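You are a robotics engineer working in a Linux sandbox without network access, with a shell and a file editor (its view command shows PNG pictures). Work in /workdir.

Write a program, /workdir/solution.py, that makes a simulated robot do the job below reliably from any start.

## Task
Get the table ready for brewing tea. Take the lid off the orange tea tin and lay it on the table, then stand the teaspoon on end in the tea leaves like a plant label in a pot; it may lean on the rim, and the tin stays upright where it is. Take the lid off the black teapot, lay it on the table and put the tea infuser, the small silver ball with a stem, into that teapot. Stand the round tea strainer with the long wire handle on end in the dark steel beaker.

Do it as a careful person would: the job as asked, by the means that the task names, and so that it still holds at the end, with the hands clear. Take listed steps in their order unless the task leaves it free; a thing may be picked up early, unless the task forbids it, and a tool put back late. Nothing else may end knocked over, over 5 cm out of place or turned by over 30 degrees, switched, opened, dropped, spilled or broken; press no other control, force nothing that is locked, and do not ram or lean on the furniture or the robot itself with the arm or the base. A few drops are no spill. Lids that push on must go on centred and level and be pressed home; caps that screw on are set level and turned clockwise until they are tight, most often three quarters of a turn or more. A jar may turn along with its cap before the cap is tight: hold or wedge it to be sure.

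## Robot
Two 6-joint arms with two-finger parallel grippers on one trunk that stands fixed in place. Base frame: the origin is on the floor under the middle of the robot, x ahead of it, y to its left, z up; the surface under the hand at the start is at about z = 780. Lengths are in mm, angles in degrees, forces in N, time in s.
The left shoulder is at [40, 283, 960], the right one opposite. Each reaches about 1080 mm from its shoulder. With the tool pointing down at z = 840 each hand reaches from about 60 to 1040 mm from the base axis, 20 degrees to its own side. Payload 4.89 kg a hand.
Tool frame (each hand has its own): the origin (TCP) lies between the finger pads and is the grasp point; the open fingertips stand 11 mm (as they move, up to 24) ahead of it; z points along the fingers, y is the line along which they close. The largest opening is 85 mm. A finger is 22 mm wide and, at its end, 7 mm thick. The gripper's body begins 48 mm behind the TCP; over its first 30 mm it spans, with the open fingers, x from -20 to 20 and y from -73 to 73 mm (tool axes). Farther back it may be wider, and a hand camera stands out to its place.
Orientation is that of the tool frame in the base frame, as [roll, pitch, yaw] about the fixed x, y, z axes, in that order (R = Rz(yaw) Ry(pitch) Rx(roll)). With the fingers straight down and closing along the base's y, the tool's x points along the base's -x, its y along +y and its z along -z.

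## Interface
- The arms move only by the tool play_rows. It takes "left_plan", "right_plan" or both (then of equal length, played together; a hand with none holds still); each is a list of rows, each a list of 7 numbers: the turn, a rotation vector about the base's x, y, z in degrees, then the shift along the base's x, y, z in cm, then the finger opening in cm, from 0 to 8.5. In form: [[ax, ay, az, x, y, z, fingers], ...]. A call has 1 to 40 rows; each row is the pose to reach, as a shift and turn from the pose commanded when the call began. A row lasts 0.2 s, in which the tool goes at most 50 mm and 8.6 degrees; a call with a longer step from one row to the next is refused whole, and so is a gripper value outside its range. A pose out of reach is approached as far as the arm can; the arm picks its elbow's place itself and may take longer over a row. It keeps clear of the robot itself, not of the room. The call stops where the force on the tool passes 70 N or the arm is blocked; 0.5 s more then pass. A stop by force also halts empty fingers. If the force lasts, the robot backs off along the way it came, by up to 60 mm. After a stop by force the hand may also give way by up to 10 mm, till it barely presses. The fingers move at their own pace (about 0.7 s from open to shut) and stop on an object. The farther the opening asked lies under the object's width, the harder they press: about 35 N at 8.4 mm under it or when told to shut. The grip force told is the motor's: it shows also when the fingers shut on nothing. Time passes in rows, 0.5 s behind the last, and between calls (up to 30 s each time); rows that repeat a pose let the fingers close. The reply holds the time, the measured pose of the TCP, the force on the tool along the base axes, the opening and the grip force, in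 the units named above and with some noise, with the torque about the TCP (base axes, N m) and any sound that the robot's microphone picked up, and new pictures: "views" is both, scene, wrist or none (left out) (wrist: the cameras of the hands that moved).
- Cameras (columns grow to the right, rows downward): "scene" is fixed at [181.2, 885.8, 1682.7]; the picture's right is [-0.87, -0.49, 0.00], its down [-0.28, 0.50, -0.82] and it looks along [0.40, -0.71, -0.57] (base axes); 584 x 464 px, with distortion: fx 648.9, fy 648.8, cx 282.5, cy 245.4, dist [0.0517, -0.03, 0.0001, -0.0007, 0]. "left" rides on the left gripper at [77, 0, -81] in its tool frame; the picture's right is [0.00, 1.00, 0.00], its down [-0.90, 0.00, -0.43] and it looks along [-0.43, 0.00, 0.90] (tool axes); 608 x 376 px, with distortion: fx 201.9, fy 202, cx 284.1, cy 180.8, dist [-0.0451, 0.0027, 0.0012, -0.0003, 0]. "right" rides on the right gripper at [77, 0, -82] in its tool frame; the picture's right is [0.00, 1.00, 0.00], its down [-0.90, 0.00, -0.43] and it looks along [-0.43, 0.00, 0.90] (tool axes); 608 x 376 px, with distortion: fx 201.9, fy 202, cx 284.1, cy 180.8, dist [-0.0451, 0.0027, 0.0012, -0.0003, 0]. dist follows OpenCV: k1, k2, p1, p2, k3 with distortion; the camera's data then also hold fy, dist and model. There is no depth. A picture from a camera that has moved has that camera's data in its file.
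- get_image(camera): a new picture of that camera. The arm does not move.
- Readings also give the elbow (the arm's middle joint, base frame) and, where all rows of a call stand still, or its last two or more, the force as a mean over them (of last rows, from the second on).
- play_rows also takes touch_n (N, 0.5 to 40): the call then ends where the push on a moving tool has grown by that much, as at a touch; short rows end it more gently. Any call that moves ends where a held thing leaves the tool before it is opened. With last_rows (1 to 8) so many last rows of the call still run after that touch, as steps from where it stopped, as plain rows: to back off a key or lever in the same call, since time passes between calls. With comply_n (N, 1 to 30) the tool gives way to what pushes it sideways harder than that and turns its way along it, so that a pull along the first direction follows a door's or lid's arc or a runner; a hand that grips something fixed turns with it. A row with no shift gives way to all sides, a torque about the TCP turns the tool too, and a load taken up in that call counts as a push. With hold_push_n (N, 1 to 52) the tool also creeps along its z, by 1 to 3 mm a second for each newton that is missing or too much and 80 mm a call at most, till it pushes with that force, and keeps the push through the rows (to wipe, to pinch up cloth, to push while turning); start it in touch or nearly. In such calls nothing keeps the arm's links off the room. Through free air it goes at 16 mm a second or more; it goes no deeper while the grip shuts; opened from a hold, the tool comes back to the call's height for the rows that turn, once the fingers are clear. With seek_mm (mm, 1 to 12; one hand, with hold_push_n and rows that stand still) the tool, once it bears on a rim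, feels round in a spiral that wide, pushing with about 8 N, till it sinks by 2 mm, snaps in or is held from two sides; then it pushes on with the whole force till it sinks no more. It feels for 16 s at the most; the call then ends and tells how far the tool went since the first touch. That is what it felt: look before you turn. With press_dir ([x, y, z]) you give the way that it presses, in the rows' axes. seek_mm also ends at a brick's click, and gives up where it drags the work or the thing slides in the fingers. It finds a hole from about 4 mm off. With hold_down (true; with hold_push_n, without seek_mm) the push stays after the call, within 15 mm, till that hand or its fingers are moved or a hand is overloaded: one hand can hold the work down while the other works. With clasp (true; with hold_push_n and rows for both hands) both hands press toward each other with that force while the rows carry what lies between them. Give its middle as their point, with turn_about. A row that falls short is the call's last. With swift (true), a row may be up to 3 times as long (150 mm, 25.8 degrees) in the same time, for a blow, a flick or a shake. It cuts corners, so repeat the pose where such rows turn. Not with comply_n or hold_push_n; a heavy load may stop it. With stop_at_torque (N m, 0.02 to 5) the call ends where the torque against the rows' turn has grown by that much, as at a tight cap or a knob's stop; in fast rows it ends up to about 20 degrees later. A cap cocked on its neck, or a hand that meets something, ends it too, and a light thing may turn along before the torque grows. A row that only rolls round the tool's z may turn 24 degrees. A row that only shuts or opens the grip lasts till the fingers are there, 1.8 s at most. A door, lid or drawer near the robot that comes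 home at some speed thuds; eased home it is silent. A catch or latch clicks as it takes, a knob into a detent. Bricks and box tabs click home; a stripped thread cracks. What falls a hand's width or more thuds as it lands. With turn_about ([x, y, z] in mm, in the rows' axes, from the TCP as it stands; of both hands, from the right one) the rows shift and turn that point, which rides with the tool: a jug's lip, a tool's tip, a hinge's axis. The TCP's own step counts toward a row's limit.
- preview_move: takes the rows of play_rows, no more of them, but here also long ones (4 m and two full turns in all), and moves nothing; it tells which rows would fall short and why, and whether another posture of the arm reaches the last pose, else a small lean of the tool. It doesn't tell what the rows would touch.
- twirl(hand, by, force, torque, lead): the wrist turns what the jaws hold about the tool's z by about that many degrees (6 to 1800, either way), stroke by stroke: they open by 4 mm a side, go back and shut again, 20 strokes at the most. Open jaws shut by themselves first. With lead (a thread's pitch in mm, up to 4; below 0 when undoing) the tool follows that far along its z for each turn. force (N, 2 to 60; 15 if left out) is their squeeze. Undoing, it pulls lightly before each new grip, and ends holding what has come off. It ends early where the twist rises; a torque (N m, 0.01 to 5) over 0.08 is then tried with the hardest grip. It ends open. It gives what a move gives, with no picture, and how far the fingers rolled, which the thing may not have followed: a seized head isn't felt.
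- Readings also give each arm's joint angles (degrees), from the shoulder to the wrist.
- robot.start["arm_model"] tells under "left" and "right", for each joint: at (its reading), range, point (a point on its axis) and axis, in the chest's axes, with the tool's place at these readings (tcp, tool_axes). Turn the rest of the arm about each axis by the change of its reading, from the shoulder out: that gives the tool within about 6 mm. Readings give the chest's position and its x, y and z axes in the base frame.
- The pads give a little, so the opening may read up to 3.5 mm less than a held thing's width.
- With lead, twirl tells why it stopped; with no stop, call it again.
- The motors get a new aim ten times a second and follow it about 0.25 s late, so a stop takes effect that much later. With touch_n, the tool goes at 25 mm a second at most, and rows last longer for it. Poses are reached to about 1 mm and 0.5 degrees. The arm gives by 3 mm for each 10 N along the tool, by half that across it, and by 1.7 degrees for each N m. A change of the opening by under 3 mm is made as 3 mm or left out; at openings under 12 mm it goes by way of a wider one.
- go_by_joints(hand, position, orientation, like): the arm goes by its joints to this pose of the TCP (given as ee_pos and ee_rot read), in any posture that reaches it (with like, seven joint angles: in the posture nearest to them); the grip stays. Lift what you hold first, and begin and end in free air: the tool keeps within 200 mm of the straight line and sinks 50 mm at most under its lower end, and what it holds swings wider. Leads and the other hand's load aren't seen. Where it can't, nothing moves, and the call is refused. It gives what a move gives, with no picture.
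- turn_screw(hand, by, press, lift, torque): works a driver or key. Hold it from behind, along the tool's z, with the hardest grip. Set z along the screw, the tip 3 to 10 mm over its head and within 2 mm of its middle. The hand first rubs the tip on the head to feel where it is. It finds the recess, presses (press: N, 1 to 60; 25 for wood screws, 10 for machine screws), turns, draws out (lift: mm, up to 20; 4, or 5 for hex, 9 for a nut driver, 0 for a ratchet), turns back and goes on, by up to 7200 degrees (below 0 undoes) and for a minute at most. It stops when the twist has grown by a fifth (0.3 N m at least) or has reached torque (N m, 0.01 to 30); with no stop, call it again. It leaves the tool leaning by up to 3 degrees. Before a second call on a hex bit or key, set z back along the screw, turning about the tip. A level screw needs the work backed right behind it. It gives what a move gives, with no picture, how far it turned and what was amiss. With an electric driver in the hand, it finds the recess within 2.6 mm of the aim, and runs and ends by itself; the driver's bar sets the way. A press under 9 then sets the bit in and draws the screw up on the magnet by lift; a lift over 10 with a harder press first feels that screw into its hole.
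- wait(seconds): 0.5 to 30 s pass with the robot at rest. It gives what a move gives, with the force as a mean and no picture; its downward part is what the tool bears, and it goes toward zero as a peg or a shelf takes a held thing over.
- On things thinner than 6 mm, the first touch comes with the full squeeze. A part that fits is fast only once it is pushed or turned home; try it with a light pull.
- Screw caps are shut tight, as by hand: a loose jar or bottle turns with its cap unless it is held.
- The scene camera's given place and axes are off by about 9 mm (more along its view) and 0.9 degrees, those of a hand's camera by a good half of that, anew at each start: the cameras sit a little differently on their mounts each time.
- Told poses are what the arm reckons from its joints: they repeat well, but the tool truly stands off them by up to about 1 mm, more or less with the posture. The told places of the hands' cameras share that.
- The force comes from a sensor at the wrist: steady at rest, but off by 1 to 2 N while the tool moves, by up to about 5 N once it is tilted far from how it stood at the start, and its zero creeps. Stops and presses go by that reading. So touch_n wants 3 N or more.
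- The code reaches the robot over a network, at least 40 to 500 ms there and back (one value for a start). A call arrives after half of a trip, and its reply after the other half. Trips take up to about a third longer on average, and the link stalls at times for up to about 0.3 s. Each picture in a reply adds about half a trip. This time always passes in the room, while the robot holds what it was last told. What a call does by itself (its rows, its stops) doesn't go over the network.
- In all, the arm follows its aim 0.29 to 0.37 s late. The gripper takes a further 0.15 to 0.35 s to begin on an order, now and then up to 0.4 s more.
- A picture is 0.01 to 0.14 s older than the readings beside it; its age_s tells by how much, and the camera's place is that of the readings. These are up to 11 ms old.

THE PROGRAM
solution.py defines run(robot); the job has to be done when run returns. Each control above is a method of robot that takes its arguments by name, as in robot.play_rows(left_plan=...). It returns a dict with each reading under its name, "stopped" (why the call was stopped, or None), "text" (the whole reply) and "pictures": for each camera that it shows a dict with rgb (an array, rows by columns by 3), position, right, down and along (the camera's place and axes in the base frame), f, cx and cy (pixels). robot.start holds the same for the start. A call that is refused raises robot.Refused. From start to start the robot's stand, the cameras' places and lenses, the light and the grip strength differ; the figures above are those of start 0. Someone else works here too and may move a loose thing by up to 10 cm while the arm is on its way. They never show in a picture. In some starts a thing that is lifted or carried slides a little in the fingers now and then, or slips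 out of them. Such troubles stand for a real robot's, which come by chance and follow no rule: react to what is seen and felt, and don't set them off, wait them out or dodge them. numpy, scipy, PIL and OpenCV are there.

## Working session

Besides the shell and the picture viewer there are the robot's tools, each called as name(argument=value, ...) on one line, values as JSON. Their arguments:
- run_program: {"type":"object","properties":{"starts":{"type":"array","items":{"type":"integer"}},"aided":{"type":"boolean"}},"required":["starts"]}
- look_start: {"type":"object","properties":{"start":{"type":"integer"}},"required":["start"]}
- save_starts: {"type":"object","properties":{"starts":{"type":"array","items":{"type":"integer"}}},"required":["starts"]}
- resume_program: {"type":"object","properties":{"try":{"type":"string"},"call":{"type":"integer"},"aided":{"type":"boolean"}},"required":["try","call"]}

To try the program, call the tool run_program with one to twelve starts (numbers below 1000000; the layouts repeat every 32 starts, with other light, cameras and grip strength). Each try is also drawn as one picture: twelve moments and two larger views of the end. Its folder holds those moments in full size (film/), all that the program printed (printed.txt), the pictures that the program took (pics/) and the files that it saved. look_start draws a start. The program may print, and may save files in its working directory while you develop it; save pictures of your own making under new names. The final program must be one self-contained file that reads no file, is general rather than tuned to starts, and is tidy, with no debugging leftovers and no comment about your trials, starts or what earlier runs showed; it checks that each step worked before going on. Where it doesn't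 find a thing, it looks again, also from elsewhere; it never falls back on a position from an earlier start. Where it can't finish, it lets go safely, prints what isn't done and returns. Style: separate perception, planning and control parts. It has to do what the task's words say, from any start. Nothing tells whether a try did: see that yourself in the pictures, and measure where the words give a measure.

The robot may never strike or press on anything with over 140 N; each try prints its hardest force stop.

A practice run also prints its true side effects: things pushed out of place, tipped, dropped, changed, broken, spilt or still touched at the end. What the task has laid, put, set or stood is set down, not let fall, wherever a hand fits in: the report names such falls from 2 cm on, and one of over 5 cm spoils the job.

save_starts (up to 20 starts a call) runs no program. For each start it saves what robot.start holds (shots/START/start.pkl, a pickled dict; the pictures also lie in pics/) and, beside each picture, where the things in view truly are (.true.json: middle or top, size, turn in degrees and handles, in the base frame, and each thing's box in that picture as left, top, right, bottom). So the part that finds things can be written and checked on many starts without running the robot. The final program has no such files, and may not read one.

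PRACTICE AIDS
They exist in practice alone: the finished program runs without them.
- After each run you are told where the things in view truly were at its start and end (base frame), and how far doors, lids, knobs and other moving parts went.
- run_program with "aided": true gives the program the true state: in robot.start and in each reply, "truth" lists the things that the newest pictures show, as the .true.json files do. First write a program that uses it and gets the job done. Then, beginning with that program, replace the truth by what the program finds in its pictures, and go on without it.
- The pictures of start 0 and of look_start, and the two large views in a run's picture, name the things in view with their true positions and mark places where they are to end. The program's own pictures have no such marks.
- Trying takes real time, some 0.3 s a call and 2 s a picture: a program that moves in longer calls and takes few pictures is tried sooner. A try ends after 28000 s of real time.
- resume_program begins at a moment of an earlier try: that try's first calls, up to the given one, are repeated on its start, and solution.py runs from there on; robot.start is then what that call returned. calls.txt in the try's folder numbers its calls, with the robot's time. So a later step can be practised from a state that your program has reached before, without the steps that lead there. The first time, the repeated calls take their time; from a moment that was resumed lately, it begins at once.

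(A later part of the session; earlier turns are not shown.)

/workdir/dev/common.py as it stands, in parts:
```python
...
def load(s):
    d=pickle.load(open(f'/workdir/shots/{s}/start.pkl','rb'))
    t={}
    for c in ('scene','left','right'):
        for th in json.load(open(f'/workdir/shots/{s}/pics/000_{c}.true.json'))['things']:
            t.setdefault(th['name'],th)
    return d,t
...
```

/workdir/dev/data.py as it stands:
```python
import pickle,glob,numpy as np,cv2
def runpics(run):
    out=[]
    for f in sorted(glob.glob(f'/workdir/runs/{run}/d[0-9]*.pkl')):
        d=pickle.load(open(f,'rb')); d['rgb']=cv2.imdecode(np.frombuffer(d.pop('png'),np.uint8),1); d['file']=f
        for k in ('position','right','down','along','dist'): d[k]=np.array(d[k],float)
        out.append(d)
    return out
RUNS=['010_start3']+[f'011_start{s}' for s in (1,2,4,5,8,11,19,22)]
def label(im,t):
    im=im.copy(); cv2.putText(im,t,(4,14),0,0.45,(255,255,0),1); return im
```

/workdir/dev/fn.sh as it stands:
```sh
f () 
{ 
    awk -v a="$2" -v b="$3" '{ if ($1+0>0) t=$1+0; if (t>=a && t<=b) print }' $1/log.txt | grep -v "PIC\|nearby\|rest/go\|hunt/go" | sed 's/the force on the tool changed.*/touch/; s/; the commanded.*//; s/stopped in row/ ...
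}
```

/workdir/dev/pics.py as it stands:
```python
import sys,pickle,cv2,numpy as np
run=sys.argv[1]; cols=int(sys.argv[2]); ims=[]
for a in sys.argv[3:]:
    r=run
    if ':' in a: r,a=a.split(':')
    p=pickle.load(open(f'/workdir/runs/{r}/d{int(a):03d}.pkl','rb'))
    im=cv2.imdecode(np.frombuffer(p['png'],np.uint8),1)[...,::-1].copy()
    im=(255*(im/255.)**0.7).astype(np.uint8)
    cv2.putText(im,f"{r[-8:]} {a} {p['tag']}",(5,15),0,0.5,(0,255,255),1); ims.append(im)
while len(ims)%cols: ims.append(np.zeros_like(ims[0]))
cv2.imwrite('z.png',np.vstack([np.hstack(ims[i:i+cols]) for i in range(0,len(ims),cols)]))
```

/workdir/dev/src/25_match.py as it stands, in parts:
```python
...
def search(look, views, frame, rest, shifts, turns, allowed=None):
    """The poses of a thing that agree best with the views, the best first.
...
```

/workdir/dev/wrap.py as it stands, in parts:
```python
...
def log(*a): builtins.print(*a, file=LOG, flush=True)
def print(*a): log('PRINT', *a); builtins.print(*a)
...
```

```bash
cd /workdir/runs; . ../dev/fn.sh; f 015_start23 75 290 | grep -v "feel n[28] .* w .*\] $" | grep -v "find .* True"
```

```text
  76.7 r open_tin/feel n6 at [798.9 148.1 842.6] e [-0.2 -0.7  0.6] w 85.1 F [ 0.  -1.1  0.5] 
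   note tin lid[0] [830.5 149.  878. ] yaw 0.3 err [ 0.5 -1.   0. ] yaw -90.0
  78.8 r open_tin/feel n5 at [812.3 148.5 829.7] e [-0.2 -0.4 -0.3] w 85.1 F [-0.3 -1.2  0.8] 
   note tin lid[0] [830.5 149.  878. ] yaw 0.7 err [ 0.5 -1.   0. ] yaw -90.0
  81.7 r open_tin/fingers n3 at [812.2 148.7 830.1] e [-0.3 -0.2  0.1] w 73.7 F [-0.4 -0.7  0.5] 
   note tin lid[0] [831.  147.7 878. ] yaw 0.3 err [ 1.  -1.3  0. ] yaw -90.0
   note tin lid[0] [830.5 147.7 878. ] yaw 0.3 err [ 0.5 -1.3  0. ] yaw -90.0
   note tin lid[0] [830.5 147.9 878. ] yaw -0.0 err [ 0.5 -1.1  0. ] yaw -90.0
  90.5 l open_tin/grip/fingers n3 at [830.7 148.2 894.3] e [0.4 0.5 0.4] w 81.7 F [-0.7  3.4  0.8] 
  92.7 l open_tin/move n7 at [830.4 147.5 906.2] e [ 0.1 -0.2  0.3] w 81.7 F [-0.8  1.9 -0.7] 
  94.5 l open_tin/move n5 at [830.2 147.6 944.1] e [-0.1 -0.1  0.2] w 81.7 F [ 0.7 -0.1 -1.1] 
   bare [890.  387.2] True
 100.0 l open_tin/lay/set_down/go n22 at [865.3 247.5 924.9] e [ 0.3 -0.1 -0.4] w 81.7 F [-0.2  0.4 -0.1] 
 105.1 l open_tin/lay/set_down/go n22 at [886.2 351.7 906.1] e [-0.  -0.4 -0.3] w 61.9 F [-0.8  0.1 -0.3] STOP row 22 (left hand): the held thing left the tool
PRINT Trouble: the tin lid slipped out of the fingers.
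 110.2 l clear/let_go/fingers n3 at [886.3 351.6 906.3] e [ 0.1 -0.1  0.2] w 85.1 F [-0.6  0.3 -0.4] 
 112.6 l clear/let_go/move n8 at [886.5 351.8 965.9] e [-0.2  0.4 -0.2] w 85.1 F [-0.7 -0.1 -1. ] 
 119.0 r clear/let_go/fingers n3 at [812.3 148.7 829.9] e [-0.2 -0.2 -0.1] w 84.7 F [ 0.2 -1.   0.4] 
 121.4 r clear/let_go/move n8 at [767.8 148.5 870.2] e [-0.1 -0.1  0.1] w 84.7 F [-0.2 -0.6  0. ] 
   TRUTH tin lid [830.0, 149.0, 887.0] -> [886.0, 348.0, 789.0] yaw -90.0 -> -146.0 tilt 0 z [780.0, 798.0]
   note tin lid[1] [885.8 347.  780. ] yaw -55.3 err [-0.2 -1.   0. ] yaw -146.0
   note tin lid[1] [886.  346.8 780. ] yaw -55.7 err [-0.  -1.2  0. ] yaw -146.0
 138.7 l open_tin/take/go n14 at [886.1 346.9 846.5] e [0.1 0.1 0.4] w 85.1 F [ 0.3  0.4 -0.8] 
   note tin lid[1] [886.3 347.6 780. ] yaw -55.7 err [ 0.3 -0.4  0. ] yaw -146.0
   note tin lid[1] [886.3 347.6 780. ] yaw -55.7 err [ 0.3 -0.4  0. ] yaw -146.0
 145.2 l open_tin/take/grip/feel n7 at [886.4 348.3 795.7] e [ 0.1  0.7 -0.4] w 85.1 F [ 0.   0.  -0.1] 
   note tin lid[1] [887.1 346.9 780. ] yaw -56.7 err [ 1.1 -1.1  0. ] yaw -146.0
 147.4 l open_tin/take/grip/fingers n3 at [886.3 348.3 796.1] e [-0.1  0.   0.4] w 81.7 F [-0.4  0.4 -0.3] 
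 149.4 l open_tin/take/move n6 at [886.3 348.4 845.8] e [-0.1  0.1  0.1] w 81.7 F [ 0.9 -0.1 -1.5] 
   bare [907.1 347.1] True
 150.7 l open_tin/lay/set_down/go n2 at [905.7 348.2 831.2] e [-0.6 -0.2  0.1] w 81.7 F [ 0.4  0.8 -0.2] 
 153.7 l open_tin/lay/set_down/feel n12 at [906.1 348.6 796.1] e [-0.2  0.2  8. ] w 81.7 F [ 0.3 -1.1  0.4] STOP row 11 (left hand): touch
 155.5 l open_tin/lay/set_down/let_go/fingers n3 at [906.1 348.7 796.1] e [0.  0.1 0. ] w 85.1 F [ 0.1 -0.6 -0.9] 
 157.8 l open_tin/lay/set_down/let_go/move n8 at [905.7 347.7 856.2] e [ 0.1 -0.5  0.1] w 85.1 F [-0.1  0.7 -2.3] 
   note tin lid[1] [906.9 347.3 780. ] yaw -56.7 err [20.9 -0.7  0. ] yaw -146.0
   TRUTH tin lid [886.0, 348.0, 789.0] -> [906.0, 349.0, 789.0] yaw -146.0 -> -146.0 tilt 0 z [780.0, 798.0]
   note tin lid[1] [906.2 348.9 780. ] yaw -55.7 err [ 0.2 -0.1  0. ] yaw -146.0
 162.3 l stand/take/go n16 at [660.5 134.5 856.6] e [0.2 0.2 0. ] w 28.1 F [0.3 0.1 0.6] 
   note spoon[0] [659.3 224.7 780. ] yaw 92.0 err [ 1.  -2.3  0. ] yaw 90.0
   note spoon[0] [659.8 225.  780. ] yaw 90.5 err [ 0.3 -2.   0. ] yaw 90.0
 169.0 l stand/take/grip/feel n8 at [660.9 133.1 805.7] e [ 0.2 -0.4  2.1] w 28.1 F [-0.5 -0.1  0.4] STOP row 8 (left hand): touch
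   note spoon[0] [660.3 224.4 780. ] yaw 89.8 err [ 0.2 -2.6  0. ] yaw 90.0
 171.1 l stand/take/grip/fingers n3 at [660.8 133.  806.1] e [-0.1 -0.1  0.4] w 8.4 F [-1.2 -0.6  0.8] 
 173.1 l stand/take/move n6 at [660.7 133.3 855.9] e [-0.2  0.2  0.2] w 8.4 F [-0.2 -0.8 -1.6] 
 174.8 l stand/enter/go n22 at [671.1 128.8 966.9] e [-98.2 -33.6 -85.8] w 0.0 F [-0.2 -0.3 -0.1] STOP row 4 (left hand): the held thing left the tool
PRINT Trouble: the spoon slipped out of the fingers.
 179.4 l clear/let_go/fingers n3 at [671.2 128.8 966.9] e [0.1 0.  0. ] w 28.1 F [-0.4  0.2 -0.2] 
 181.6 l clear/let_go/move n7 at [ 670.5   96.1 1017.3] e [-0.7  0.1  0.1] w 28.1 F [ 0.  -0.5 -0.7] 
   TRUTH spoon [660.0, 180.0, 787.0] -> [670.0, 168.0, 787.0] yaw 90.0 -> 88.0 tilt 13 z [777.0, 798.0]
   note spoon[0] [668.2 213.4 780. ] yaw 90.4 err [-1.4 -1.6  0. ] yaw 88.0
   note spoon[0] [669.2 213.2 780. ] yaw 90.4 err [-0.4 -1.8  0. ] yaw 88.0
 193.2 l stand/take/go n19 at [670.  121.9 856.3] e [ 0.   0.2 -0.3] w 28.1 F [-0.5  0.1 -1.1] 
   note spoon[0] [670.8 213.5 780. ] yaw 89.7 err [ 0.6 -1.5  0. ] yaw 88.0
   note spoon[0] [671.4 211.1 780. ] yaw 88.9 err [ 0.5 -3.9  0. ] yaw 88.0
 199.9 l stand/take/grip/feel n8 at [670.  120.  805.7] e [0.3 0.4 2.1] w 28.1 F [ 0.1 -0.1  0. ] STOP row 8 (left hand): touch
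   note spoon[0] [671.1 211.9 780. ] yaw 89.2 err [ 0.5 -3.1  0. ] yaw 88.0
 202.0 l stand/take/grip/fingers n3 at [669.8 119.8 806.1] e [-0.2 -0.2  0.4] w 8.7 F [-0.8 -0.5  0.9] 
 204.0 l stand/take/move n6 at [669.6 119.9 855.9] e [-0.4 -0.1  0.2] w 8.7 F [ 0.2 -0.2 -1.6] 
 205.8 l stand/enter/go n22 at [680.3 115.4 986. ] e [-91.1 -44.2 -67.3] w 0.0 F [ 0.7 -0.7 -1.1] STOP row 4 (left hand): the held thing left the tool
PRINT Trouble: the spoon slipped out of the fingers.
 210.5 l clear/let_go/fingers n3 at [680.1 115.4 986. ] e [-0.2  0.   0. ] w 28.1 F [ 1.  -0.9 -0.8] 
 212.7 l clear/let_go/move n7 at [ 678.9   83.  1036.2] e [-0.7  0.1 -0.2] w 28.1 F [-0.1 -0.7 -0.4] 
   TRUTH spoon [670.0, 168.0, 787.0] -> [714.0, 156.0, 787.0] yaw 88.0 -> 81.0 tilt 18 z [776.0, 799.0]
   note spoon[0] [723.3 200.  780. ] yaw 79.1 err [ 0.4 -2.1  0. ] yaw 81.0
   note spoon[0] [723.  200.1 780. ] yaw 79.6 err [ 0.5 -2.2  0. ] yaw 81.0
 224.8 l stand/take/go n21 at [706.4 110.1 856.8] e [-0.1 -0.   0.2] w 28.1 F [ 0.3 -0.3 -0.6] 
   note spoon[0] [722.5 200.2 780. ] yaw 81.1 err [ 1.2 -2.3  0. ] yaw 81.0
   note spoon[0] [722.5 200.2 780. ] yaw 80.9 err [ 1.  -2.2  0. ] yaw 81.0
 231.5 l stand/take/grip/feel n8 at [708.2 109.3 805.9] e [ 0.2 -0.6  2.3] w 28.1 F [-0.1  0.3 -0.3] STOP row 8 (left hand): touch
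   note spoon[0] [722.5 200.2 780. ] yaw 80.6 err [ 0.8 -2.2  0. ] yaw 81.0
 233.6 l stand/take/grip/fingers n3 at [708.3 109.2 806.4] e [ 0.1 -0.1  0.5] w 8.4 F [0.6 0.3 0.4] 
 235.6 l stand/take/move n6 at [708.  109.4 855.6] e [-0.2  0.1 -0.3] w 8.4 F [ 0.6 -0.1 -1.7] 
 237.5 l stand/enter/go n22 at [717.9 104.6 985.4] e [-60.  -56.3 -70.3] w 0.0 F [ 0.1 -0.6 -0.6] STOP row 4 (left hand): the held thing left the tool
PRINT Trouble: the spoon slipped out of the fingers.
 242.1 l clear/let_go/fingers n3 at [717.9 104.7 985.6] e [0.  0.1 0.2] w 28.1 F [ 0.1 -0.7 -0.6] 
 244.3 l clear/let_go/move n7 at [ 712.4   72.8 1035.5] e [-0.4  0.4 -0.3] w 28.1 F [ 0.9 -0.3 -0.3] 
   TRUTH spoon [714.0, 156.0, 787.0] -> [659.0, 138.0, 788.0] yaw 81.0 -> 110.0 tilt 176 z [777.0, 799.0]
   note spoon[0] [645.4 182.2 780. ] yaw 107.0 err [ 0.1 -0.7 -1. ] yaw 110.0
   note spoon[0] [641.  180.4 780. ] yaw 111.9 err [-0.5 -1.2 -1. ] yaw 110.0
 255.7 l stand/take/go n16 at [673.4  99.  855.9] e [-0.3  0.1 -0.8] w 28.1 F [-0.4  0.3 -1. ] 
   note spoon[0] [642.  177.8 780. ] yaw 112.4 err [ 0.9 -3.7 -1. ] yaw 110.0
   note spoon[0] [643.9 181.2 780. ] yaw 108.8 err [ 0.1 -1.3 -1. ] yaw 110.0
 260.1 l stand/take/grip/feel n3 at [672.9  97.8 831.3] e [ 0.7 -0.2  0.1] w 28.1 F [-1.  -0.8 -0.9] 
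 262.4 l stand/take/grip/feel n8 at [672.8  97.5 805.6] e [ 0.6 -0.5  1.9] w 28.1 F [-0.9  0.4 -0.6] STOP row 8 (left hand): touch
   note spoon[0] [643.6 177.2 780. ] yaw 110.8 err [ 1.3 -4.7 -1. ] yaw 110.0
PRINT Trouble: the fingers did not get round the spoon.
 264.2 l clear/let_go/fingers n3 at [672.7  97.4 805.6] e [-0.1 -0.1  0. ] w 28.1 F [-1.  -0.2 -0.9] 
 266.6 l clear/let_go/move n8 at [678.6  79.4 862.7] e [-0.1 -0.3  0.1] w 28.1 F [ 0.3 -0.7 -0.5] 
 268.1 l stand/take/go n2 at [675.   95.1 857.1] e [ 0.3 -0.1  0.4] w 28.1 F [-1.   0.1 -0.6] 
   note spoon[0] [646.3 180.  780. ] yaw 107.0 err [ 1. -3. -1.] yaw 110.0
   note spoon[0] [645.1 180.7 780. ] yaw 108.4 err [ 0.9 -1.9 -1. ] yaw 110.0
 274.8 l stand/take/grip/feel n8 at [673.1  97.3 805.7] e [ 0.4 -0.1  2. ] w 28.1 F [-0.9  0.2  0.1] STOP row 8 (left hand): touch
   note spoon[0] [642.1 177.7 780. ] yaw 111.9 err [ 0.6 -4.  -1. ] yaw 110.0
PRINT Trouble: the fingers did not get round the spoon.
 276.5 l clear/let_go/fingers n3 at [673.1  97.3 805.7] e [0. 0. 0.] w 28.1 F [-0.8  0.3 -0.8] 
 278.7 l clear/let_go/move n7 at [678.6  79.9 862.5] e [-0.4  0.2 -0.3] w 28.1 F [-0.4 -0.1 -1.3] 
 286.7 r open_teapot/take/go n15 at [ 780.7 -150.6  974.7] e [-0.6 -0.4 -0.7] w 44.8 F [-0.4 -0.4  0.5] 
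   note teapot lid[0] [ 784.1 -150.4  878. ] yaw 92.6 err [ 4.1 -0.4  0. ] yaw -90.0
   note teapot lid[0] [ 780.3 -150.6  878. ] yaw 89.9 err [ 0.3 -0.6  0. ] yaw -90.0
```

```bash
cd /workdir/runs; . ../dev/fn.sh; f 015_start20 145 300 | grep -v "feel n[28] .* w .*\] $" | grep -v "find .* True" | head -90; echo; f 015_start21 290 380| grep -v "feel n[28] .* w .*\] $" | grep -v "find .* True" | head -40
```

```text
 147.8 l clear/let_go/fingers n3 at [903.  350.7 821.6] e [ 0.9  0.  -0.5] w 84.7 F [ 0.1  0.9 -0.1] 
 149.8 l clear/let_go/move n7 at [901.8 350.9 874.1] e [ 0.   0.1 -8. ] w 84.7 F [0.5 0.8 0. ] 
   TRUTH tin lid [881.0, 331.0, 789.0] -> [902.0, 350.0, 789.0] yaw -172.0 -> -170.0 tilt 0 z [780.0, 798.0]
   note tin lid[1] [903.6 350.4 780. ] yaw -80.5 err [1.6 0.4 0. ] yaw -170.0
   note tin lid[1] [903.6 350.4 780. ] yaw -79.8 err [1.6 0.4 0. ] yaw -170.0
 160.4 l open_tin/take/go n18 at [903.8 350.4 846.5] e [ 0.2 -0.   0.4] w 84.7 F [-0.2  0.5  0.5] 
   note tin lid[1] [904.4 349.3 780. ] yaw -80.5 err [ 2.4 -0.7  0. ] yaw -170.0
   note tin lid[1] [904.  348.5 780. ] yaw -79.8 err [ 2.  -1.5  0. ] yaw -170.0
 166.2 l open_tin/take/grip/feel n7 at [903.2 348.4 795.9] e [-0.8 -0.1 -0.2] w 84.7 F [-0.3  0.1  0.2] 
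   note tin lid[1] [904.  348.5 780. ] yaw -80.2 err [ 2.  -1.5  0. ] yaw -170.0
 168.1 l open_tin/take/grip/fingers n3 at [903.2 348.4 796.2] e [0.  0.  0.3] w 81.5 F [-0.2  0.1  0. ] 
 170.0 l open_tin/take/move n6 at [903.1 348.4 846.4] e [-0.1  0.   0.5] w 81.5 F [-0.3  0.5 -0.2] 
   bare [903.9 348.5] False
   bare [903.9 368.5] False
   bare [923.9 348.5] False
   bare [923.9 328.5] False
   bare [923.9 368.5] False
   bare [903.9 388.5] False
   bare [943.9 348.5] False
   bare [903.9 328.5] False
   bare [923.9 308.5] False
   bare [923.9 388.5] False
   bare [943.9 328.5] False
   bare [943.9 368.5] False
   bare [883.9 388.5] False
   bare [943.9 308.5] False
   bare [943.9 388.5] False
   bare [903.9 408.5] False
   bare [883.9 408.5] False
   bare [923.9 408.5] False
   bare [923.9 288.5] False
   bare [883.9 368.5] False
   bare [903.9 308.5] False
   bare [943.9 288.5] False
   bare [943.9 408.5] False
   bare [963.9 388.5] True
 171.8 l open_tin/lay/set_down/go n4 at [962.9 388.5 831.3] e [-0.2  0.1  0.1] w 81.5 F [-0.7  0.   0.5] 
 174.7 l open_tin/lay/set_down/feel n12 at [962.8 388.2 796. ] e [-0.3 -0.2  7.8] w 81.5 F [-0.3  0.3  1. ] STOP row 12 (left hand): touch
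 176.4 l open_tin/lay/set_down/let_go/fingers n3 at [962.7 388.2 795.9] e [-0.1  0.  -0.1] w 85.0 F [-0.4  0.2  0.2] 
 178.7 l open_tin/lay/set_down/let_go/move n8 at [962.4 388.3 856.5] e [ 0.1 -0.1  0.5] w 85.0 F [-0.5  0.3 -0.2] 
   note tin lid[1] [963.6 388.3 780. ] yaw -80.2 err [61.6 38.3  0. ] yaw -170.0
   TRUTH tin lid [902.0, 350.0, 789.0] -> [962.0, 390.0, 789.0] yaw -170.0 -> -170.0 tilt 0 z [780.0, 798.0]
   note tin lid[1] [964.5 389.2 780. ] yaw -81.2 err [ 2.5 -0.8  0. ] yaw -170.0
 183.3 l stand/take/go n18 at [661.1 135.8 855.9] e [ 0.2  0.5 -0.7] w 28.0 F [ 1.1 -1.1  2.6] 
   note spoon[0] [660.6 225.1 780. ] yaw 91.6 err [ 1.8 -1.8  0. ] yaw 90.0
   note spoon[0] [661.3 225.7 780. ] yaw 90.8 err [ 2.  -1.3  0. ] yaw 90.0
 189.3 l stand/take/grip/feel n8 at [662.8 134.2 806.5] e [ 0.2 -0.1  2.9] w 28.0 F [ 1.2 -0.8  3.1] STOP row 8 (left hand): touch
   note spoon[0] [661.1 225.4 780. ] yaw 91.1 err [ 1.9 -1.6  0. ] yaw 90.0
 191.4 l stand/take/grip/fingers n3 at [662.8 134.1 807. ] e [ 0.  -0.1  0.5] w 8.4 F [ 2.2 -0.6  4.2] 
 193.3 l stand/take/move n6 at [662.5 133.7 856.2] e [-0.3 -0.5 -0.3] w 8.4 F [ 1.  -0.3  1.7] 
 198.7 l stand/enter/go n22 at [ 764.6  167.4 1060.3] e [-0.7  0.3  0.1] w 8.4 F [-1.5  1.6  0.3] 
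 200.4 l stand/enter/go n5 at [ 751.5  176.8 1036.9] e [-0.1 -0.   0.2] w 8.4 F [-1.7  2.3  0.7] 
   INHAND spoon [2.1 0.1 0.6] tilt 91
   find tin False  reach 130 cpu 0.2
   find tin False  reach 170 cpu 0.3
   INHAND spoon [2.1 1.1 0.7] tilt 63
   find tin False  reach 170 cpu 0.3
   INHAND spoon [1.8 0.4 1.2] tilt 33
   find tin False  reach 170 cpu 0.2
   find tin False  reach 170 cpu 0.2
   find tin False  reach 170 cpu 0.3
   find tin False  reach 170 cpu 0.3
   INHAND spoon [1.7 1.6 0.9] tilt 48
   find tin False  reach 170 cpu 0.2
   INHAND spoon [-2.4  0.4 -0. ] tilt 36
   find tin False  reach 170 cpu 0.1
   find tin False  reach 170 cpu 0.2
   find tin False  reach 170 cpu 0.2
   find tin False  reach 170 cpu 0.2
   INHAND spoon [-8.   0.8 -1.4] tilt 38
   find tin False  reach 170 cpu 0.2
PRINT Trouble: the spoon slipped out of the fingers.
 279.9 l clear/let_go/fingers n3 at [ 647.9  478.8 1100.9] e [ 0.5  0.2 -0.3] w 28.0 F [0.3 0.4 0.8] 
 282.0 l clear/let_go/move n7 at [ 647.5  478.7 1160.9] e [ 0.2 -0.  -0.3] w 28.0 F [0.  0.5 0.2] 
   TRUTH spoon [819.0, 590.0, 920.0] -> [773.0, 498.0, 787.0] yaw -180.0 -> -177.0 tilt 5 z [779.0, 795.0]
   note tin[0] [831.4 150.3 780. ] yaw -1.5 err [1.4 0.3 0. ] yaw -90.0
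   note tin[0] [831.4 150.3 780. ] yaw -1.5 err [1.4 0.3 0. ] yaw -90.0
   find spoon False  reach 170 cpu 0.3
   note spoon[0] [256.2 526.4 780. ] yaw 83.9 err [-521.7  -18.4    0. ] yaw -177.0

 292.4 l stand/take/go n18 at [632.   19.7 868.9] e [-0.3 -0.7 -0.4] w 85.1 F [-1.6 -0.1 -0.3] 
   note strainer[0] [624.9  20.5 780. ] yaw -1.0 err [-0.6  1.3  0. ] yaw 0.0
   note strainer[0] [625.1  20.5 780. ] yaw -0.9 err [-0.4  1.2  0. ] yaw 0.0
   note strainer[0] [624.9  20.  780. ] yaw -0.9 err [-0.6  0.7  0. ] yaw 0.0
 304.7 l stand/take/grip/fingers n3 at [632.4  20.2 819.3] e [ 0.1 -0.1  0.1] w 64.4 F [-1.9 -0.4 -0.2] 
 307.0 l stand/take/move n6 at [632.   20.5 869.4] e [-0.3  0.2  0.2] w 64.4 F [-2.1 -0.7 -0.9] 
 312.1 l stand/enter/go n19 at [ 702.1  308.2 1065. ] e [ 0.1 -0.2  0.4] w 64.7 F [1.3 0.2 0.5] 
   INHAND strainer [-27.5   0.8  23.9] tilt 101
   note beaker[0] [750.  300.2 780. ] yaw 0.0 err [ 0.   0.2 -1. ] yaw -90.0
 314.9 l stand/enter/move n4 at [ 748.6  300.2 1064.4] e [ 0.3 -0.6 -0.2] w 64.7 F [1.4 0.3 0.3] 
 318.0 l stand/enter/feel n10 at [ 748.8  300.4 1019.3] e [ 0.5 -0.4 -0.3] w 64.7 F [1.5 0.  0.2] 
   INHAND strainer [-28.3   0.7  23.6] tilt 101
 324.2 l stand/feel n22 at [739.3 302.5 938.4] e [-0.4  0.2  0.1] w 64.7 F [1.9 0.  0.5] 
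 325.9 l stand/feel n3 at [738.2 302.4 931.3] e [-0.6 -0.1  0.7] w 64.7 F [ 2.3 -0.1  1.8] 
 328.9 l stand/feel n9 at [707.3 307.9 930.6] e [-0.3  0.2  0.9] w 64.7 F [1.8 0.1 0.5] 
 331.2 l stand/let_go/fingers n3 at [707.3 307.9 930.6] e [-0.3  0.2  0.9] w 85.1 F [1.9 0.  0.7] 
 333.7 l stand/let_go/move n7 at [658.6 316.3 964.3] e [-0.7  0.2 -0. ] w 85.1 F [1.6 0.2 0.8] 
   TRUTH strainer [787.0, 294.0, 966.0] -> [875.0, 279.0, 783.0] yaw 170.0 -> 176.0 tilt 166 z [738.0, 827.0]
   TRUTH beaker [750.0, 300.0, 833.0] -> [746.0, 300.0, 833.0] yaw -90.0 -> -90.0 tilt 0 z [780.0, 885.0]
   stands strainer False  {'name': 'tea strainer', 'centre': [875.0, 279.0, 783.0], 'size': [184.0, 65.0, 47.0], 'yaw': 176.0, 'tilt': 166, 'foot_top_z': [738.0, 827.0], 'hand
 337.6 l stand/is_inside/go n10 at [ 771.3  282.5 1003.1] e [ 0.4 -0.2  0.7] w 85.1 F [ 0.  -0.1 -0.2] 
 341.9 l stand/is_inside/go n12 at [ 770.6  317.9 1001.8] e [-0.3  0.1 -0.6] w 85.1 F [ 0.4 -0.2  0.3] 
   stands strainer False  {'name': 'tea strainer', 'centre': [875.0, 279.0, 783.0], 'size': [184.0, 65.0, 47.0], 'yaw': 176.0, 'tilt': 166, 'foot_top_z': [738.0, 827.0], 'hand
PRINT Trouble: the strainer is not seen standing in the beaker.
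   find strainer False  reach 170 cpu 0.3
   find strainer False  reach 170 cpu 0.3
   find strainer False  reach 170 cpu 0.3
   find strainer False  reach 170 cpu 0.3
   note strainer[1] [830.9 282.6 780. ] yaw 175.8 err [ 1.3  0.3 21. ] yaw 176.0
   note strainer[1] [830.2 283.2 780. ] yaw 175.6 err [ 0.6  0.7 21. ] yaw 176.0
PRINT Trouble: there is no room to take the strainer.
PRINT Trouble: there is no room to take the strainer.
PRINT Trouble: there is no room to take the strainer.
PRINT Trouble: there is no room to take the strainer.
PRINT Not done: stand the strainer in the beaker.
END {'name': 'tea strainer', 'centre': [875.0, 279.0, 783.0], 'size': [184.0, 65.0, 47.0], 'yaw': 176.0, 'tilt': 166, 'foot_top_z': [738.0, 827.0], 'handles': [[916.0, 275.0, 
END {'name': 'tea tin', 'centre': [830.0, 149.0, 836.0], 'size': [74.0, 74.0, 113.0], 'yaw': -89.0, 'tilt': 0, 'foot_top_z': [780.0, 893.0]}
END {'name': 'teaspoon', 'centre': [814.0, 160.0, 854.0], 'size': [140.0, 29.0, 14.0], 'yaw': -39.0, 'tilt': 120, 'foot_top_z': [789.0, 919.0], 'handles': [[806.0, 167.0, 870.
END {'name': 'teapot lid', 'centre': [661.0, -270.0, 798.0], 'size': [77.0, 77.0, 36.0], 'yaw': -90.0, 'tilt': 0, 'foot_top_z': [780.0, 816.0], 'handles': [[661.0, -270.0, 812
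END {'name': 'tea infuser', 'centre': [780.0, -150.0, 842.0], 'size': [42.0, 42.0, 110.0], 'yaw': -73.0, 'tilt': 0, 'foot_top_z': [787.0, 897.0]}
```

```bash
cd /workdir/dev; cat > carries.py <<'E'
import sys,re,glob
for f in sorted(sum([glob.glob(f'/workdir/runs/{a}*/log.txt') for a in sys.argv[1:]],[])):
    print(f.split('/')[-2]); cur=None; last=''
    L=open(f).read().split('\n')
    for i,l in enumerate(L):
        m=re.match(r'\s+note (.*?)\[',l)
        if m: last=m.group(1)
        m=re.match(r'\s*([\d.]+) ([lr]) (\S+) n(\d+) at \[(.*?)\] e \[(.*?)\] w ([\d.]+)',l)
        if 'INHAND' in l and cur: 
            v=re.search(r'\[.*\]',l).group(0)
            if not cur['in'] or max(abs(float(a)-float(b)) for a,b in zip(v[1:-1].split(),cur['in'][-1][1:-1].split()))>2: cur['in'].append(v)
        if not m: continue
        t=float(m.group(1)); tag=m.group(3); w=float(m.group(7))
        if tag.endswith('grip/fingers'):
            cur=dict(t=t,thing=last,w=w,h=m.group(2),z=float(m.group(5).split()[2]),**{'in':[]},calls=0); continue
        if cur and m.group(2)==cur['h']:
            cur['calls']+=1
            if 'set_down/feel' in tag: cur['in'].append('down%+.1f'%(float(m.group(6).split()[2])-8))
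            slip='slipped' in L[i+1]
            if slip or tag.endswith('let_go/fingers'):
                print(f"   {cur['thing']:10s} w{cur['w']} t{cur['t']:.0f}+{t-cur['t']:.0f} calls {cur['calls']} {' '.join(cur['in'])}", f"SLIP dz {float(m.group(5).split()[2])-cur['z']:.0f} {tag} w{w} {re.findall(r'in row (.*?) ',l)}/{m.group(4)}" if slip else ''); cur=None
E
python carries.py 014 015
```

```text
014_start18
   tin lid    w81.5 t90+22 calls 7 down-0.1 
   spoon      w0.0 t148+2 calls 1  
   spoon      w0.0 t165+2 calls 1  
   spoon      w0.0 t181+2 calls 1  
   spoon      w0.0 t199+3 calls 1  
   spoon      w8.8 t218+10 calls 3  SLIP dz 236 stand/enter/go w0.0 ['6']/6
   teapot lid w17.8 t256+11 calls 4 down-0.4 
   infuser    w16.1 t285+115 calls 13 [-0.2  0.8  0.5] down-0.4 
   infuser    w15.7 t423+114 calls 13 [-0.6  0.2  1.6] [0.4 0.1 5.6] down+6.0 
   infuser    w15.7 t560+113 calls 13 [-3.7  0.   6. ] [-3.4 -0.1  8.2] [-3.8  0.5 11.5] down+5.4 
   infuser    w15.7 t696+5 calls 2  SLIP dz 126 stand/enter/go w0.0 ['7']/7
014_start20
   tin lid    w81.9 t83+17 calls 5  SLIP dz -63 open_tin/lay/set_down/go w70.7 ['10']/10
   tin lid    w81.5 t142+7 calls 4 down-0.1 
   spoon      w0.0 t165+2 calls 1  
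   spoon      w0.0 t180+2 calls 1  
014_start21
   tin lid    w82.0 t110+24 calls 7 down+5.3 
   spoon      w0.0 t175+2 calls 1  
   spoon      w3.1 t194+4 calls 1  
   spoon      w0.0 t222+3 calls 1  
   spoon      w8.7 t246+2 calls 1  SLIP dz 45 stand/take/move w0.0 ['5']/6
   spoon      w2.8 t291+4 calls 1  
   teapot lid w17.9 t320+13 calls 4 down-0.1 
   infuser    w16.0 t353+129 calls 13 [ 0.7  0.2 -0.2] down+0.2 
   infuser    w15.7 t509+129 calls 13 [-0.2  0.3 -0.2] down-0.4 
   infuser    w15.7 t664+129 calls 13 [0.8 1.  0.2] down+0.6 
   infuser    w15.7 t821+131 calls 13 [-3.6  0.8 -0.4] [-1.5  0.4 -0.6] down-0.5 
   infuser    w15.7 t979+3 calls 1  SLIP dz 50 stand/take/move w0.0 ['6']/6
   strainer   w64.4 t1012+28 calls 8 [0.1 0.7 1.3] 
014_start23
   tin lid    w81.7 t87+22 calls 7 down+7.5 
   spoon      w0.0 t148+2 calls 1  
   spoon      w0.0 t164+2 calls 1  
   spoon      w0.0 t183+2 calls 1  
   spoon      w0.0 t204+2 calls 1  
   spoon      w2.3 t224+3 calls 1  
   teapot lid w17.9 t250+11 calls 4 down-0.1 
   infuser    w16.0 t279+114 calls 13 [ 0.3  0.6 -1.2] [-2.4  0.2  0.8] down+0.2 
   infuser    w15.6 t416+113 calls 13 [-0.1  0.1 -0.1] down+0.3 
   infuser    w15.6 t551+103 calls 10 [-0.1  0.4  0.4] [-3.7  0.4  0.3] [-1.4  0.7  0.1] SLIP dz 200 stand/enter/go w0.0 ['7']/12
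   infuser    w15.6 t683+48 calls 9 [-47.8  -1.1  10.2] 
   strainer   w64.2 t832+2 calls 1  SLIP dz 47 stand/take/move w29.3 ['5']/6
   strainer   w64.2 t863+24 calls 8 [ 6.3  0.3 -4.4] 
015_start18
   tin lid    w81.5 t92+22 calls 7 down+5.2 
   spoon      w8.4 t148+22 calls 7 [-2.7  1.3  1.9] 
   teapot lid w17.8 t189+10 calls 4 down+0.0 
   infuser    w16.1 t214+18 calls 7 [-0.3  0.3  0.3] 
   strainer   w64.4 t253+23 calls 8 [ 1.5 -0.7 -1.2] 
015_start20
   tin lid    w81.9 t84+14 calls 4  SLIP dz 13 open_tin/lay/set_down/go w10.1 ['18']/22
   tin lid    w81.5 t138+5 calls 3 down+25.9 SLIP dz 26 open_tin/lay/set_down/feel w32.9 ['6']/12
   tin lid    w81.5 t168+8 calls 4 down-0.2 
   spoon      w8.4 t191+84 calls 12 [2.1 0.1 0.6] [-2.4  0.4 -0. ] [-8.   0.8 -1.4] SLIP dz 294 stand/enter/hunt/rest/go w0.0 ['8']/14
   spoon      w8.4 t316+2 calls 1  SLIP dz 49 stand/take/move w0.0 ['6']/6
015_start21
   tin lid    w81.5 t118+24 calls 7 down+2.7 
   spoon      w8.4 t182+25 calls 7 [ 0.2  1.6 -1.2] [-3.7  2.  -3. ] 
   teapot lid w17.9 t231+12 calls 4 down+0.0 
   infuser    w16.0 t259+21 calls 7 [ 0.2  0.5 -0. ] 
   strainer   w64.4 t305+26 calls 8 [-27.5   0.8  23.9] 
015_start23
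   tin lid    w81.7 t90+15 calls 4  SLIP dz 12 open_tin/lay/set_down/go w61.9 ['22']/22
   tin lid    w81.7 t147+8 calls 4 down+0.0 
   spoon      w8.4 t171+4 calls 2  SLIP dz 161 stand/enter/go w0.0 ['4']/22
   spoon      w8.7 t202+4 calls 2  SLIP dz 180 stand/enter/go w0.0 ['4']/22
   spoon      w8.4 t234+4 calls 2  SLIP dz 179 stand/enter/go w0.0 ['4']/22
   teapot lid w17.9 t296+10 calls 4 down-0.2 
   infuser    w16.0 t319+18 calls 7 [ 0.6 -0.3 -0.6] 
   strainer   w65.0 t359+4 calls 2  SLIP dz 249 stand/enter/go w0.8 ['8']/19
   strainer   w64.2 t388+22 calls 8 [ 2.9  0.9 -1.4] 
015_start24
   tin lid    w82.1 t92+22 calls 7 down-0.2 
   spoon      w8.3 t148+184 calls 27 [0.5 0.3 0.5] down-0.2 
   teapot lid w18.0 t352+10 calls 4 down+0.0 
   infuser    w15.8 t377+18 calls 7 [-1.2 -0.4 -0.2] 
   strainer   w64.4 t425+23 calls 8 [-0.8 -2.   0.7] 
015_start25
   tin lid    w81.5 t96+22 calls 7 down+6.3 
   spoon      w8.7 t156+98 calls 12 [1.6 0.1 0.6] [-8.7  0.2  3.4] [-16.2   0.2   2.5] SLIP dz 314 stand/enter/hunt/go w0.0 ['3']/13
   spoon      w2.9 t290+2 calls 1  
   spoon      w8.4 t307+2 calls 1  SLIP dz 49 stand/take/move w2.3 []/6
   spoon      w8.7 t334+4 calls 2  SLIP dz 180 stand/enter/go w0.0 ['4']/22
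   spoon      w8.4 t363+2 calls 1  SLIP dz 45 stand/take/move w0.0 ['5']/6
   teapot lid w18.0 t390+10 calls 4 down-0.5 
   infuser    w15.9 t416+18 calls 7 [ 1.7  0.  -1.5] 
   strainer   w64.4 t456+24 calls 8 [-0.3  0.   0.3] 
```

```bash
cd /workdir/dev; grep -n "PIC\|tin " ../runs/015_start25/log.txt | grep -A12 "stand/enter$" | head -24 | cut -c1-150;  grep -n "PIC\|tin " ../runs/015_start24/log.txt | grep -A8 "stand/enter$" | head -12 | cut -c1-150; grep -n "PIC\|tin " ../runs/015_start20/log.txt | grep -A5 "stand/enter$" | head -12 | cut -c1-150;  grep -h -A3 "stand/enter$" ../runs/015_start{18,21}/log.txt | grep "nearby tin"
```

```text
121: 165.1 PIC 25 left stand/enter
123:   nearby tin fit 0.41 off 6.2
124:   find tin False  reach 130 cpu 0.2
128: 176.5 PIC 26 right stand/enter/hunt
129:   find tin False  reach 170 cpu 0.3
131: 179.2 PIC 27 right stand/enter/hunt
132:   find tin False  reach 170 cpu 0.3
134: 182.5 PIC 28 right stand/enter/hunt
135:   find tin False  reach 170 cpu 0.3
138: 190.8 PIC 29 left stand/enter/hunt
140:   find tin False  reach 170 cpu 0.3
142: 195.6 PIC 30 left stand/enter/hunt
144:   find tin False  reach 170 cpu 0.3
--
335: 420.8 PIC 66 right stand/enter
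341: 425.4 PIC 67 right stand/enter
349: 436.6 PIC 68 right stand
354: 445.6 PIC 69 left stand/take
358: 448.5 PIC 70 left stand/take/grip
363: 452.8 PIC 71 left stand/take/grip
369: 462.9 PIC 72 left stand/enter
375: 467.9 PIC 73 left stand/enter
384: 481.8 PIC 74 left stand
115: 157.9 PIC 24 left stand/enter
117:   nearby tin fit 0.39 off 3.6
118:   find tin False  reach 130 cpu 0.2
122: 168.8 PIC 25 right stand/enter/hunt
123:   find tin False  reach 170 cpu 0.3
125: 171.5 PIC 26 right stand/enter/hunt
126:   find tin False  reach 170 cpu 0.2
128: 174.7 PIC 27 right stand/enter/hunt
129:   find tin False  reach 170 cpu 0.3
--
286: 381.8 PIC 58 right stand/enter
292: 386.3 PIC 59 right stand/enter
200: 200.4 PIC 34 left stand/enter
202:   nearby tin fit 0.35 off 4.0
203:   find tin False  reach 130 cpu 0.2
207: 210.8 PIC 35 right stand/enter/hunt
208:   find tin False  reach 170 cpu 0.3
212: 221.9 PIC 36 left stand/enter/hunt
   nearby tin fit 0.69 off 4.2
   nearby tin fit 0.74 off 2.7
   nearby tin fit 0.47 off 3.1
   nearby tin fit 0.51 off 4.4
```

```bash
cd /workdir/dev && python pics.py 015_start25 2 25 26 015_start24:24 015_start24:25 015_start20:34 015_start20:35
```

```text
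(no output)
```

View /workdir/dev/z.png

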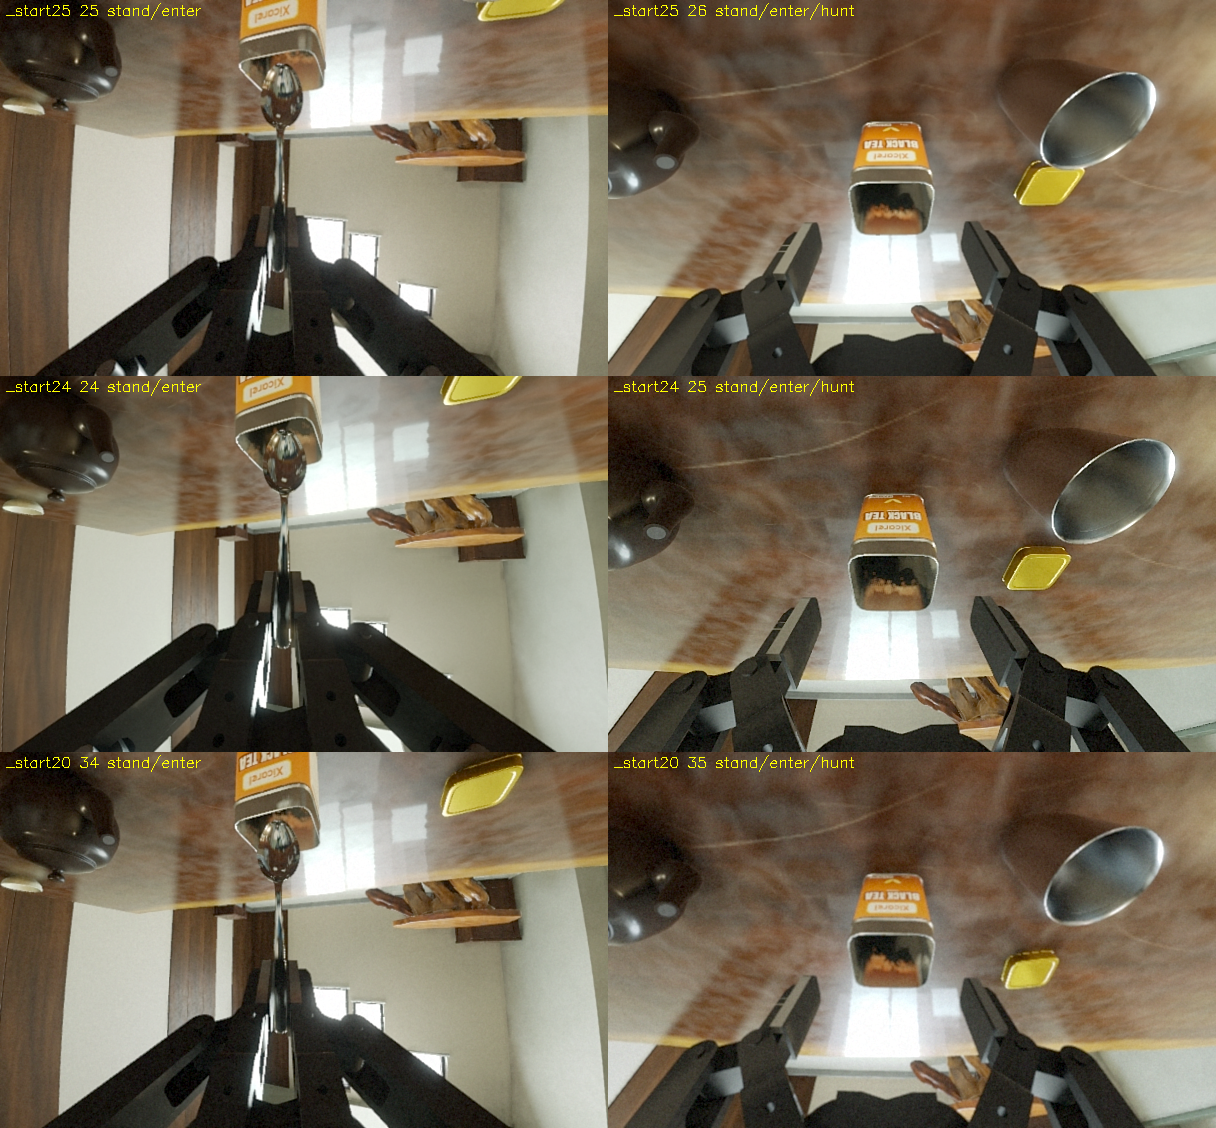

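```bash
cd /workdir/runs; for r in 010_start3 011_start*; do echo $r $(grep -h "set t\|stop\|TROUBLE\|lifted spoon" $r/printed.txt | sed 's/  */ /g' | cut -c1-70 | grep -v "hold stop\|lid stop"| tr '\n' '|'); done; grep -h NATURAL 012*/log.txt; cd ../dev; python - <<'E'
import pickle,numpy as np
s=pickle.load(open('/workdir/shots/0/start.pkl','rb'))
for h in ('left','right'): print(s['arm_model'][h]['range'])
from data import *
for p in runpics('015_start25')[17:22]: print(p['tag'],p['tool']['left'][3])
E
```

```text
010_start3 set tin lid True [0.2 0.3 4.8]| lifted spoon: spoon in hand [26. 0. 42.] yaw 90.0 tilt 2 w 8.4 tcp [7| plant stop True [-0.4 0.5 -1.1]| set teapot lid True [ 0.3 0.3 -0.3]| infuser stop True [-0.2 -0.1 0.6]| stand stop True [ 0.3 0. -0.3]| lean stop False|
011_start1 set tin lid True [-0.3 0.3 -0.5]| lifted spoon: spoon in hand [26. -0. 41.] yaw 90.0 tilt 0 w 8.4 tcp [| plant stop True [ 0.4 -0.7 -1.2]| set teapot lid True [ 2.4 -0.3 0.1]| infuser stop True [-0.4 0.7 -1.2]| stand stop True [0.1 0.3 0. ]| lean stop False|
011_start11 set tin lid True [-0.4 0.1 -0.5]| lifted spoon: spoon in hand [26. -0. 41.] yaw 90.0 tilt 0 w 8.5 tcp [| plant stop True [-0.2 0.4 -1.3]| set teapot lid True [-0.3 -0.4 -0.3]| infuser stop True [0.9 0.4 0. ]| stand stop True [ 0.5 -0.5 0.5]| lean stop False|
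011_start19 set tin lid True [ 0.5 0.2 -0.4]| lifted spoon: spoon in hand [26. 1. 43.] yaw 89.0 tilt 2 w 8.4 tcp [6| plant stop True [-1. -0.4 0.6]| set teapot lid True [ 0.5 0.4 -0.7]| infuser stop True [ 0.2 -0.1 0.3]| stand stop True [ 0.8 -0.1 0.5]| lean stop False|
011_start2 set tin lid True [-0.5 0.2 0. ]| lifted spoon: spoon in hand [25. -1. 42.] yaw 90.0 tilt 0 w 8.5 tcp [| plant stop True [-1.3 -0.3 0.2]| set teapot lid True [ 0.1 0.1 -0.2]| infuser stop True [ 0.9 -0. -0.2]| stand stop True [ 0.8 -0.6 -0.1]| lean stop False|
011_start22 set tin lid True [ 0. 0.4 -0.1]| lifted spoon: spoon in hand [26. 0. 42.] yaw 90.0 tilt 1 w 8.3 tcp [6| plant stop True [-0.3 0.1 -0.8]| set teapot lid True [ 0.4 0.5 -0.1]| infuser stop True [0.6 0.1 0.3]| stand stop True [ 0.8 -0.5 0.5]| lean stop False|
011_start4 set tin lid True [-0.4 0.1 -0.3]| lifted spoon: spoon in hand [26. -0. 42.] yaw 90.0 tilt 0 w 8.4 tcp [| plant stop True [-0.5 0.4 -0.5]| set teapot lid True [ 5.1 0.4 -0.4]| infuser stop True [ 0. 0.5 -0. ]| stand stop True [ 1.1 0.1 -0.1]| lean stop False|
011_start5 set tin lid True [-0.3 0.2 -0.1]| lifted spoon: spoon in hand [25. 0. 42.] yaw 86.0 tilt 0 w 8.4 tcp [7| plant stop False [-0.3 0.1 -2.6]| set teapot lid True [ 0.5 0. -0.1]| infuser stop True [ 0.4 -0.1 0.2]| stand stop True [ 0. -0.3 0.7]| lean stop False|
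011_start8 TROUBLE open_tin the left hand stopped on its way: stopped in row 15 (|
NATURAL the right hand stopped on its way: stopped in row 5 (right hand): the held thing left the tool; the commanded pose is now the measured one
[[-170.0, 170.0], [-95.0, 112.0], [0.0, 0.0], [2.0, 164.0], [-66.0, 273.0], [-170.0, 170.0], [-175.0, 175.0]]
[[-170.0, 170.0], [-95.0, 112.0], [0.0, 0.0], [2.0, 164.0], [-66.0, 273.0], [-170.0, 170.0], [-175.0, 175.0]]
open_tin [   9.8   48.2   50.2   98.4   89.9 -171. ]
open_tin/grip [   9.9   49.3   52.   100.9   90.3 -169.8]
open_tin/grip [   9.7   49.8   54.7  104.5   89.9 -170. ]
open_tin/lay [ -7.5  53.3  53.  106.5  89.8 172.7]
stand/take [ 24.1  41.5  77.9 104.2 119.7 -61. ]
```

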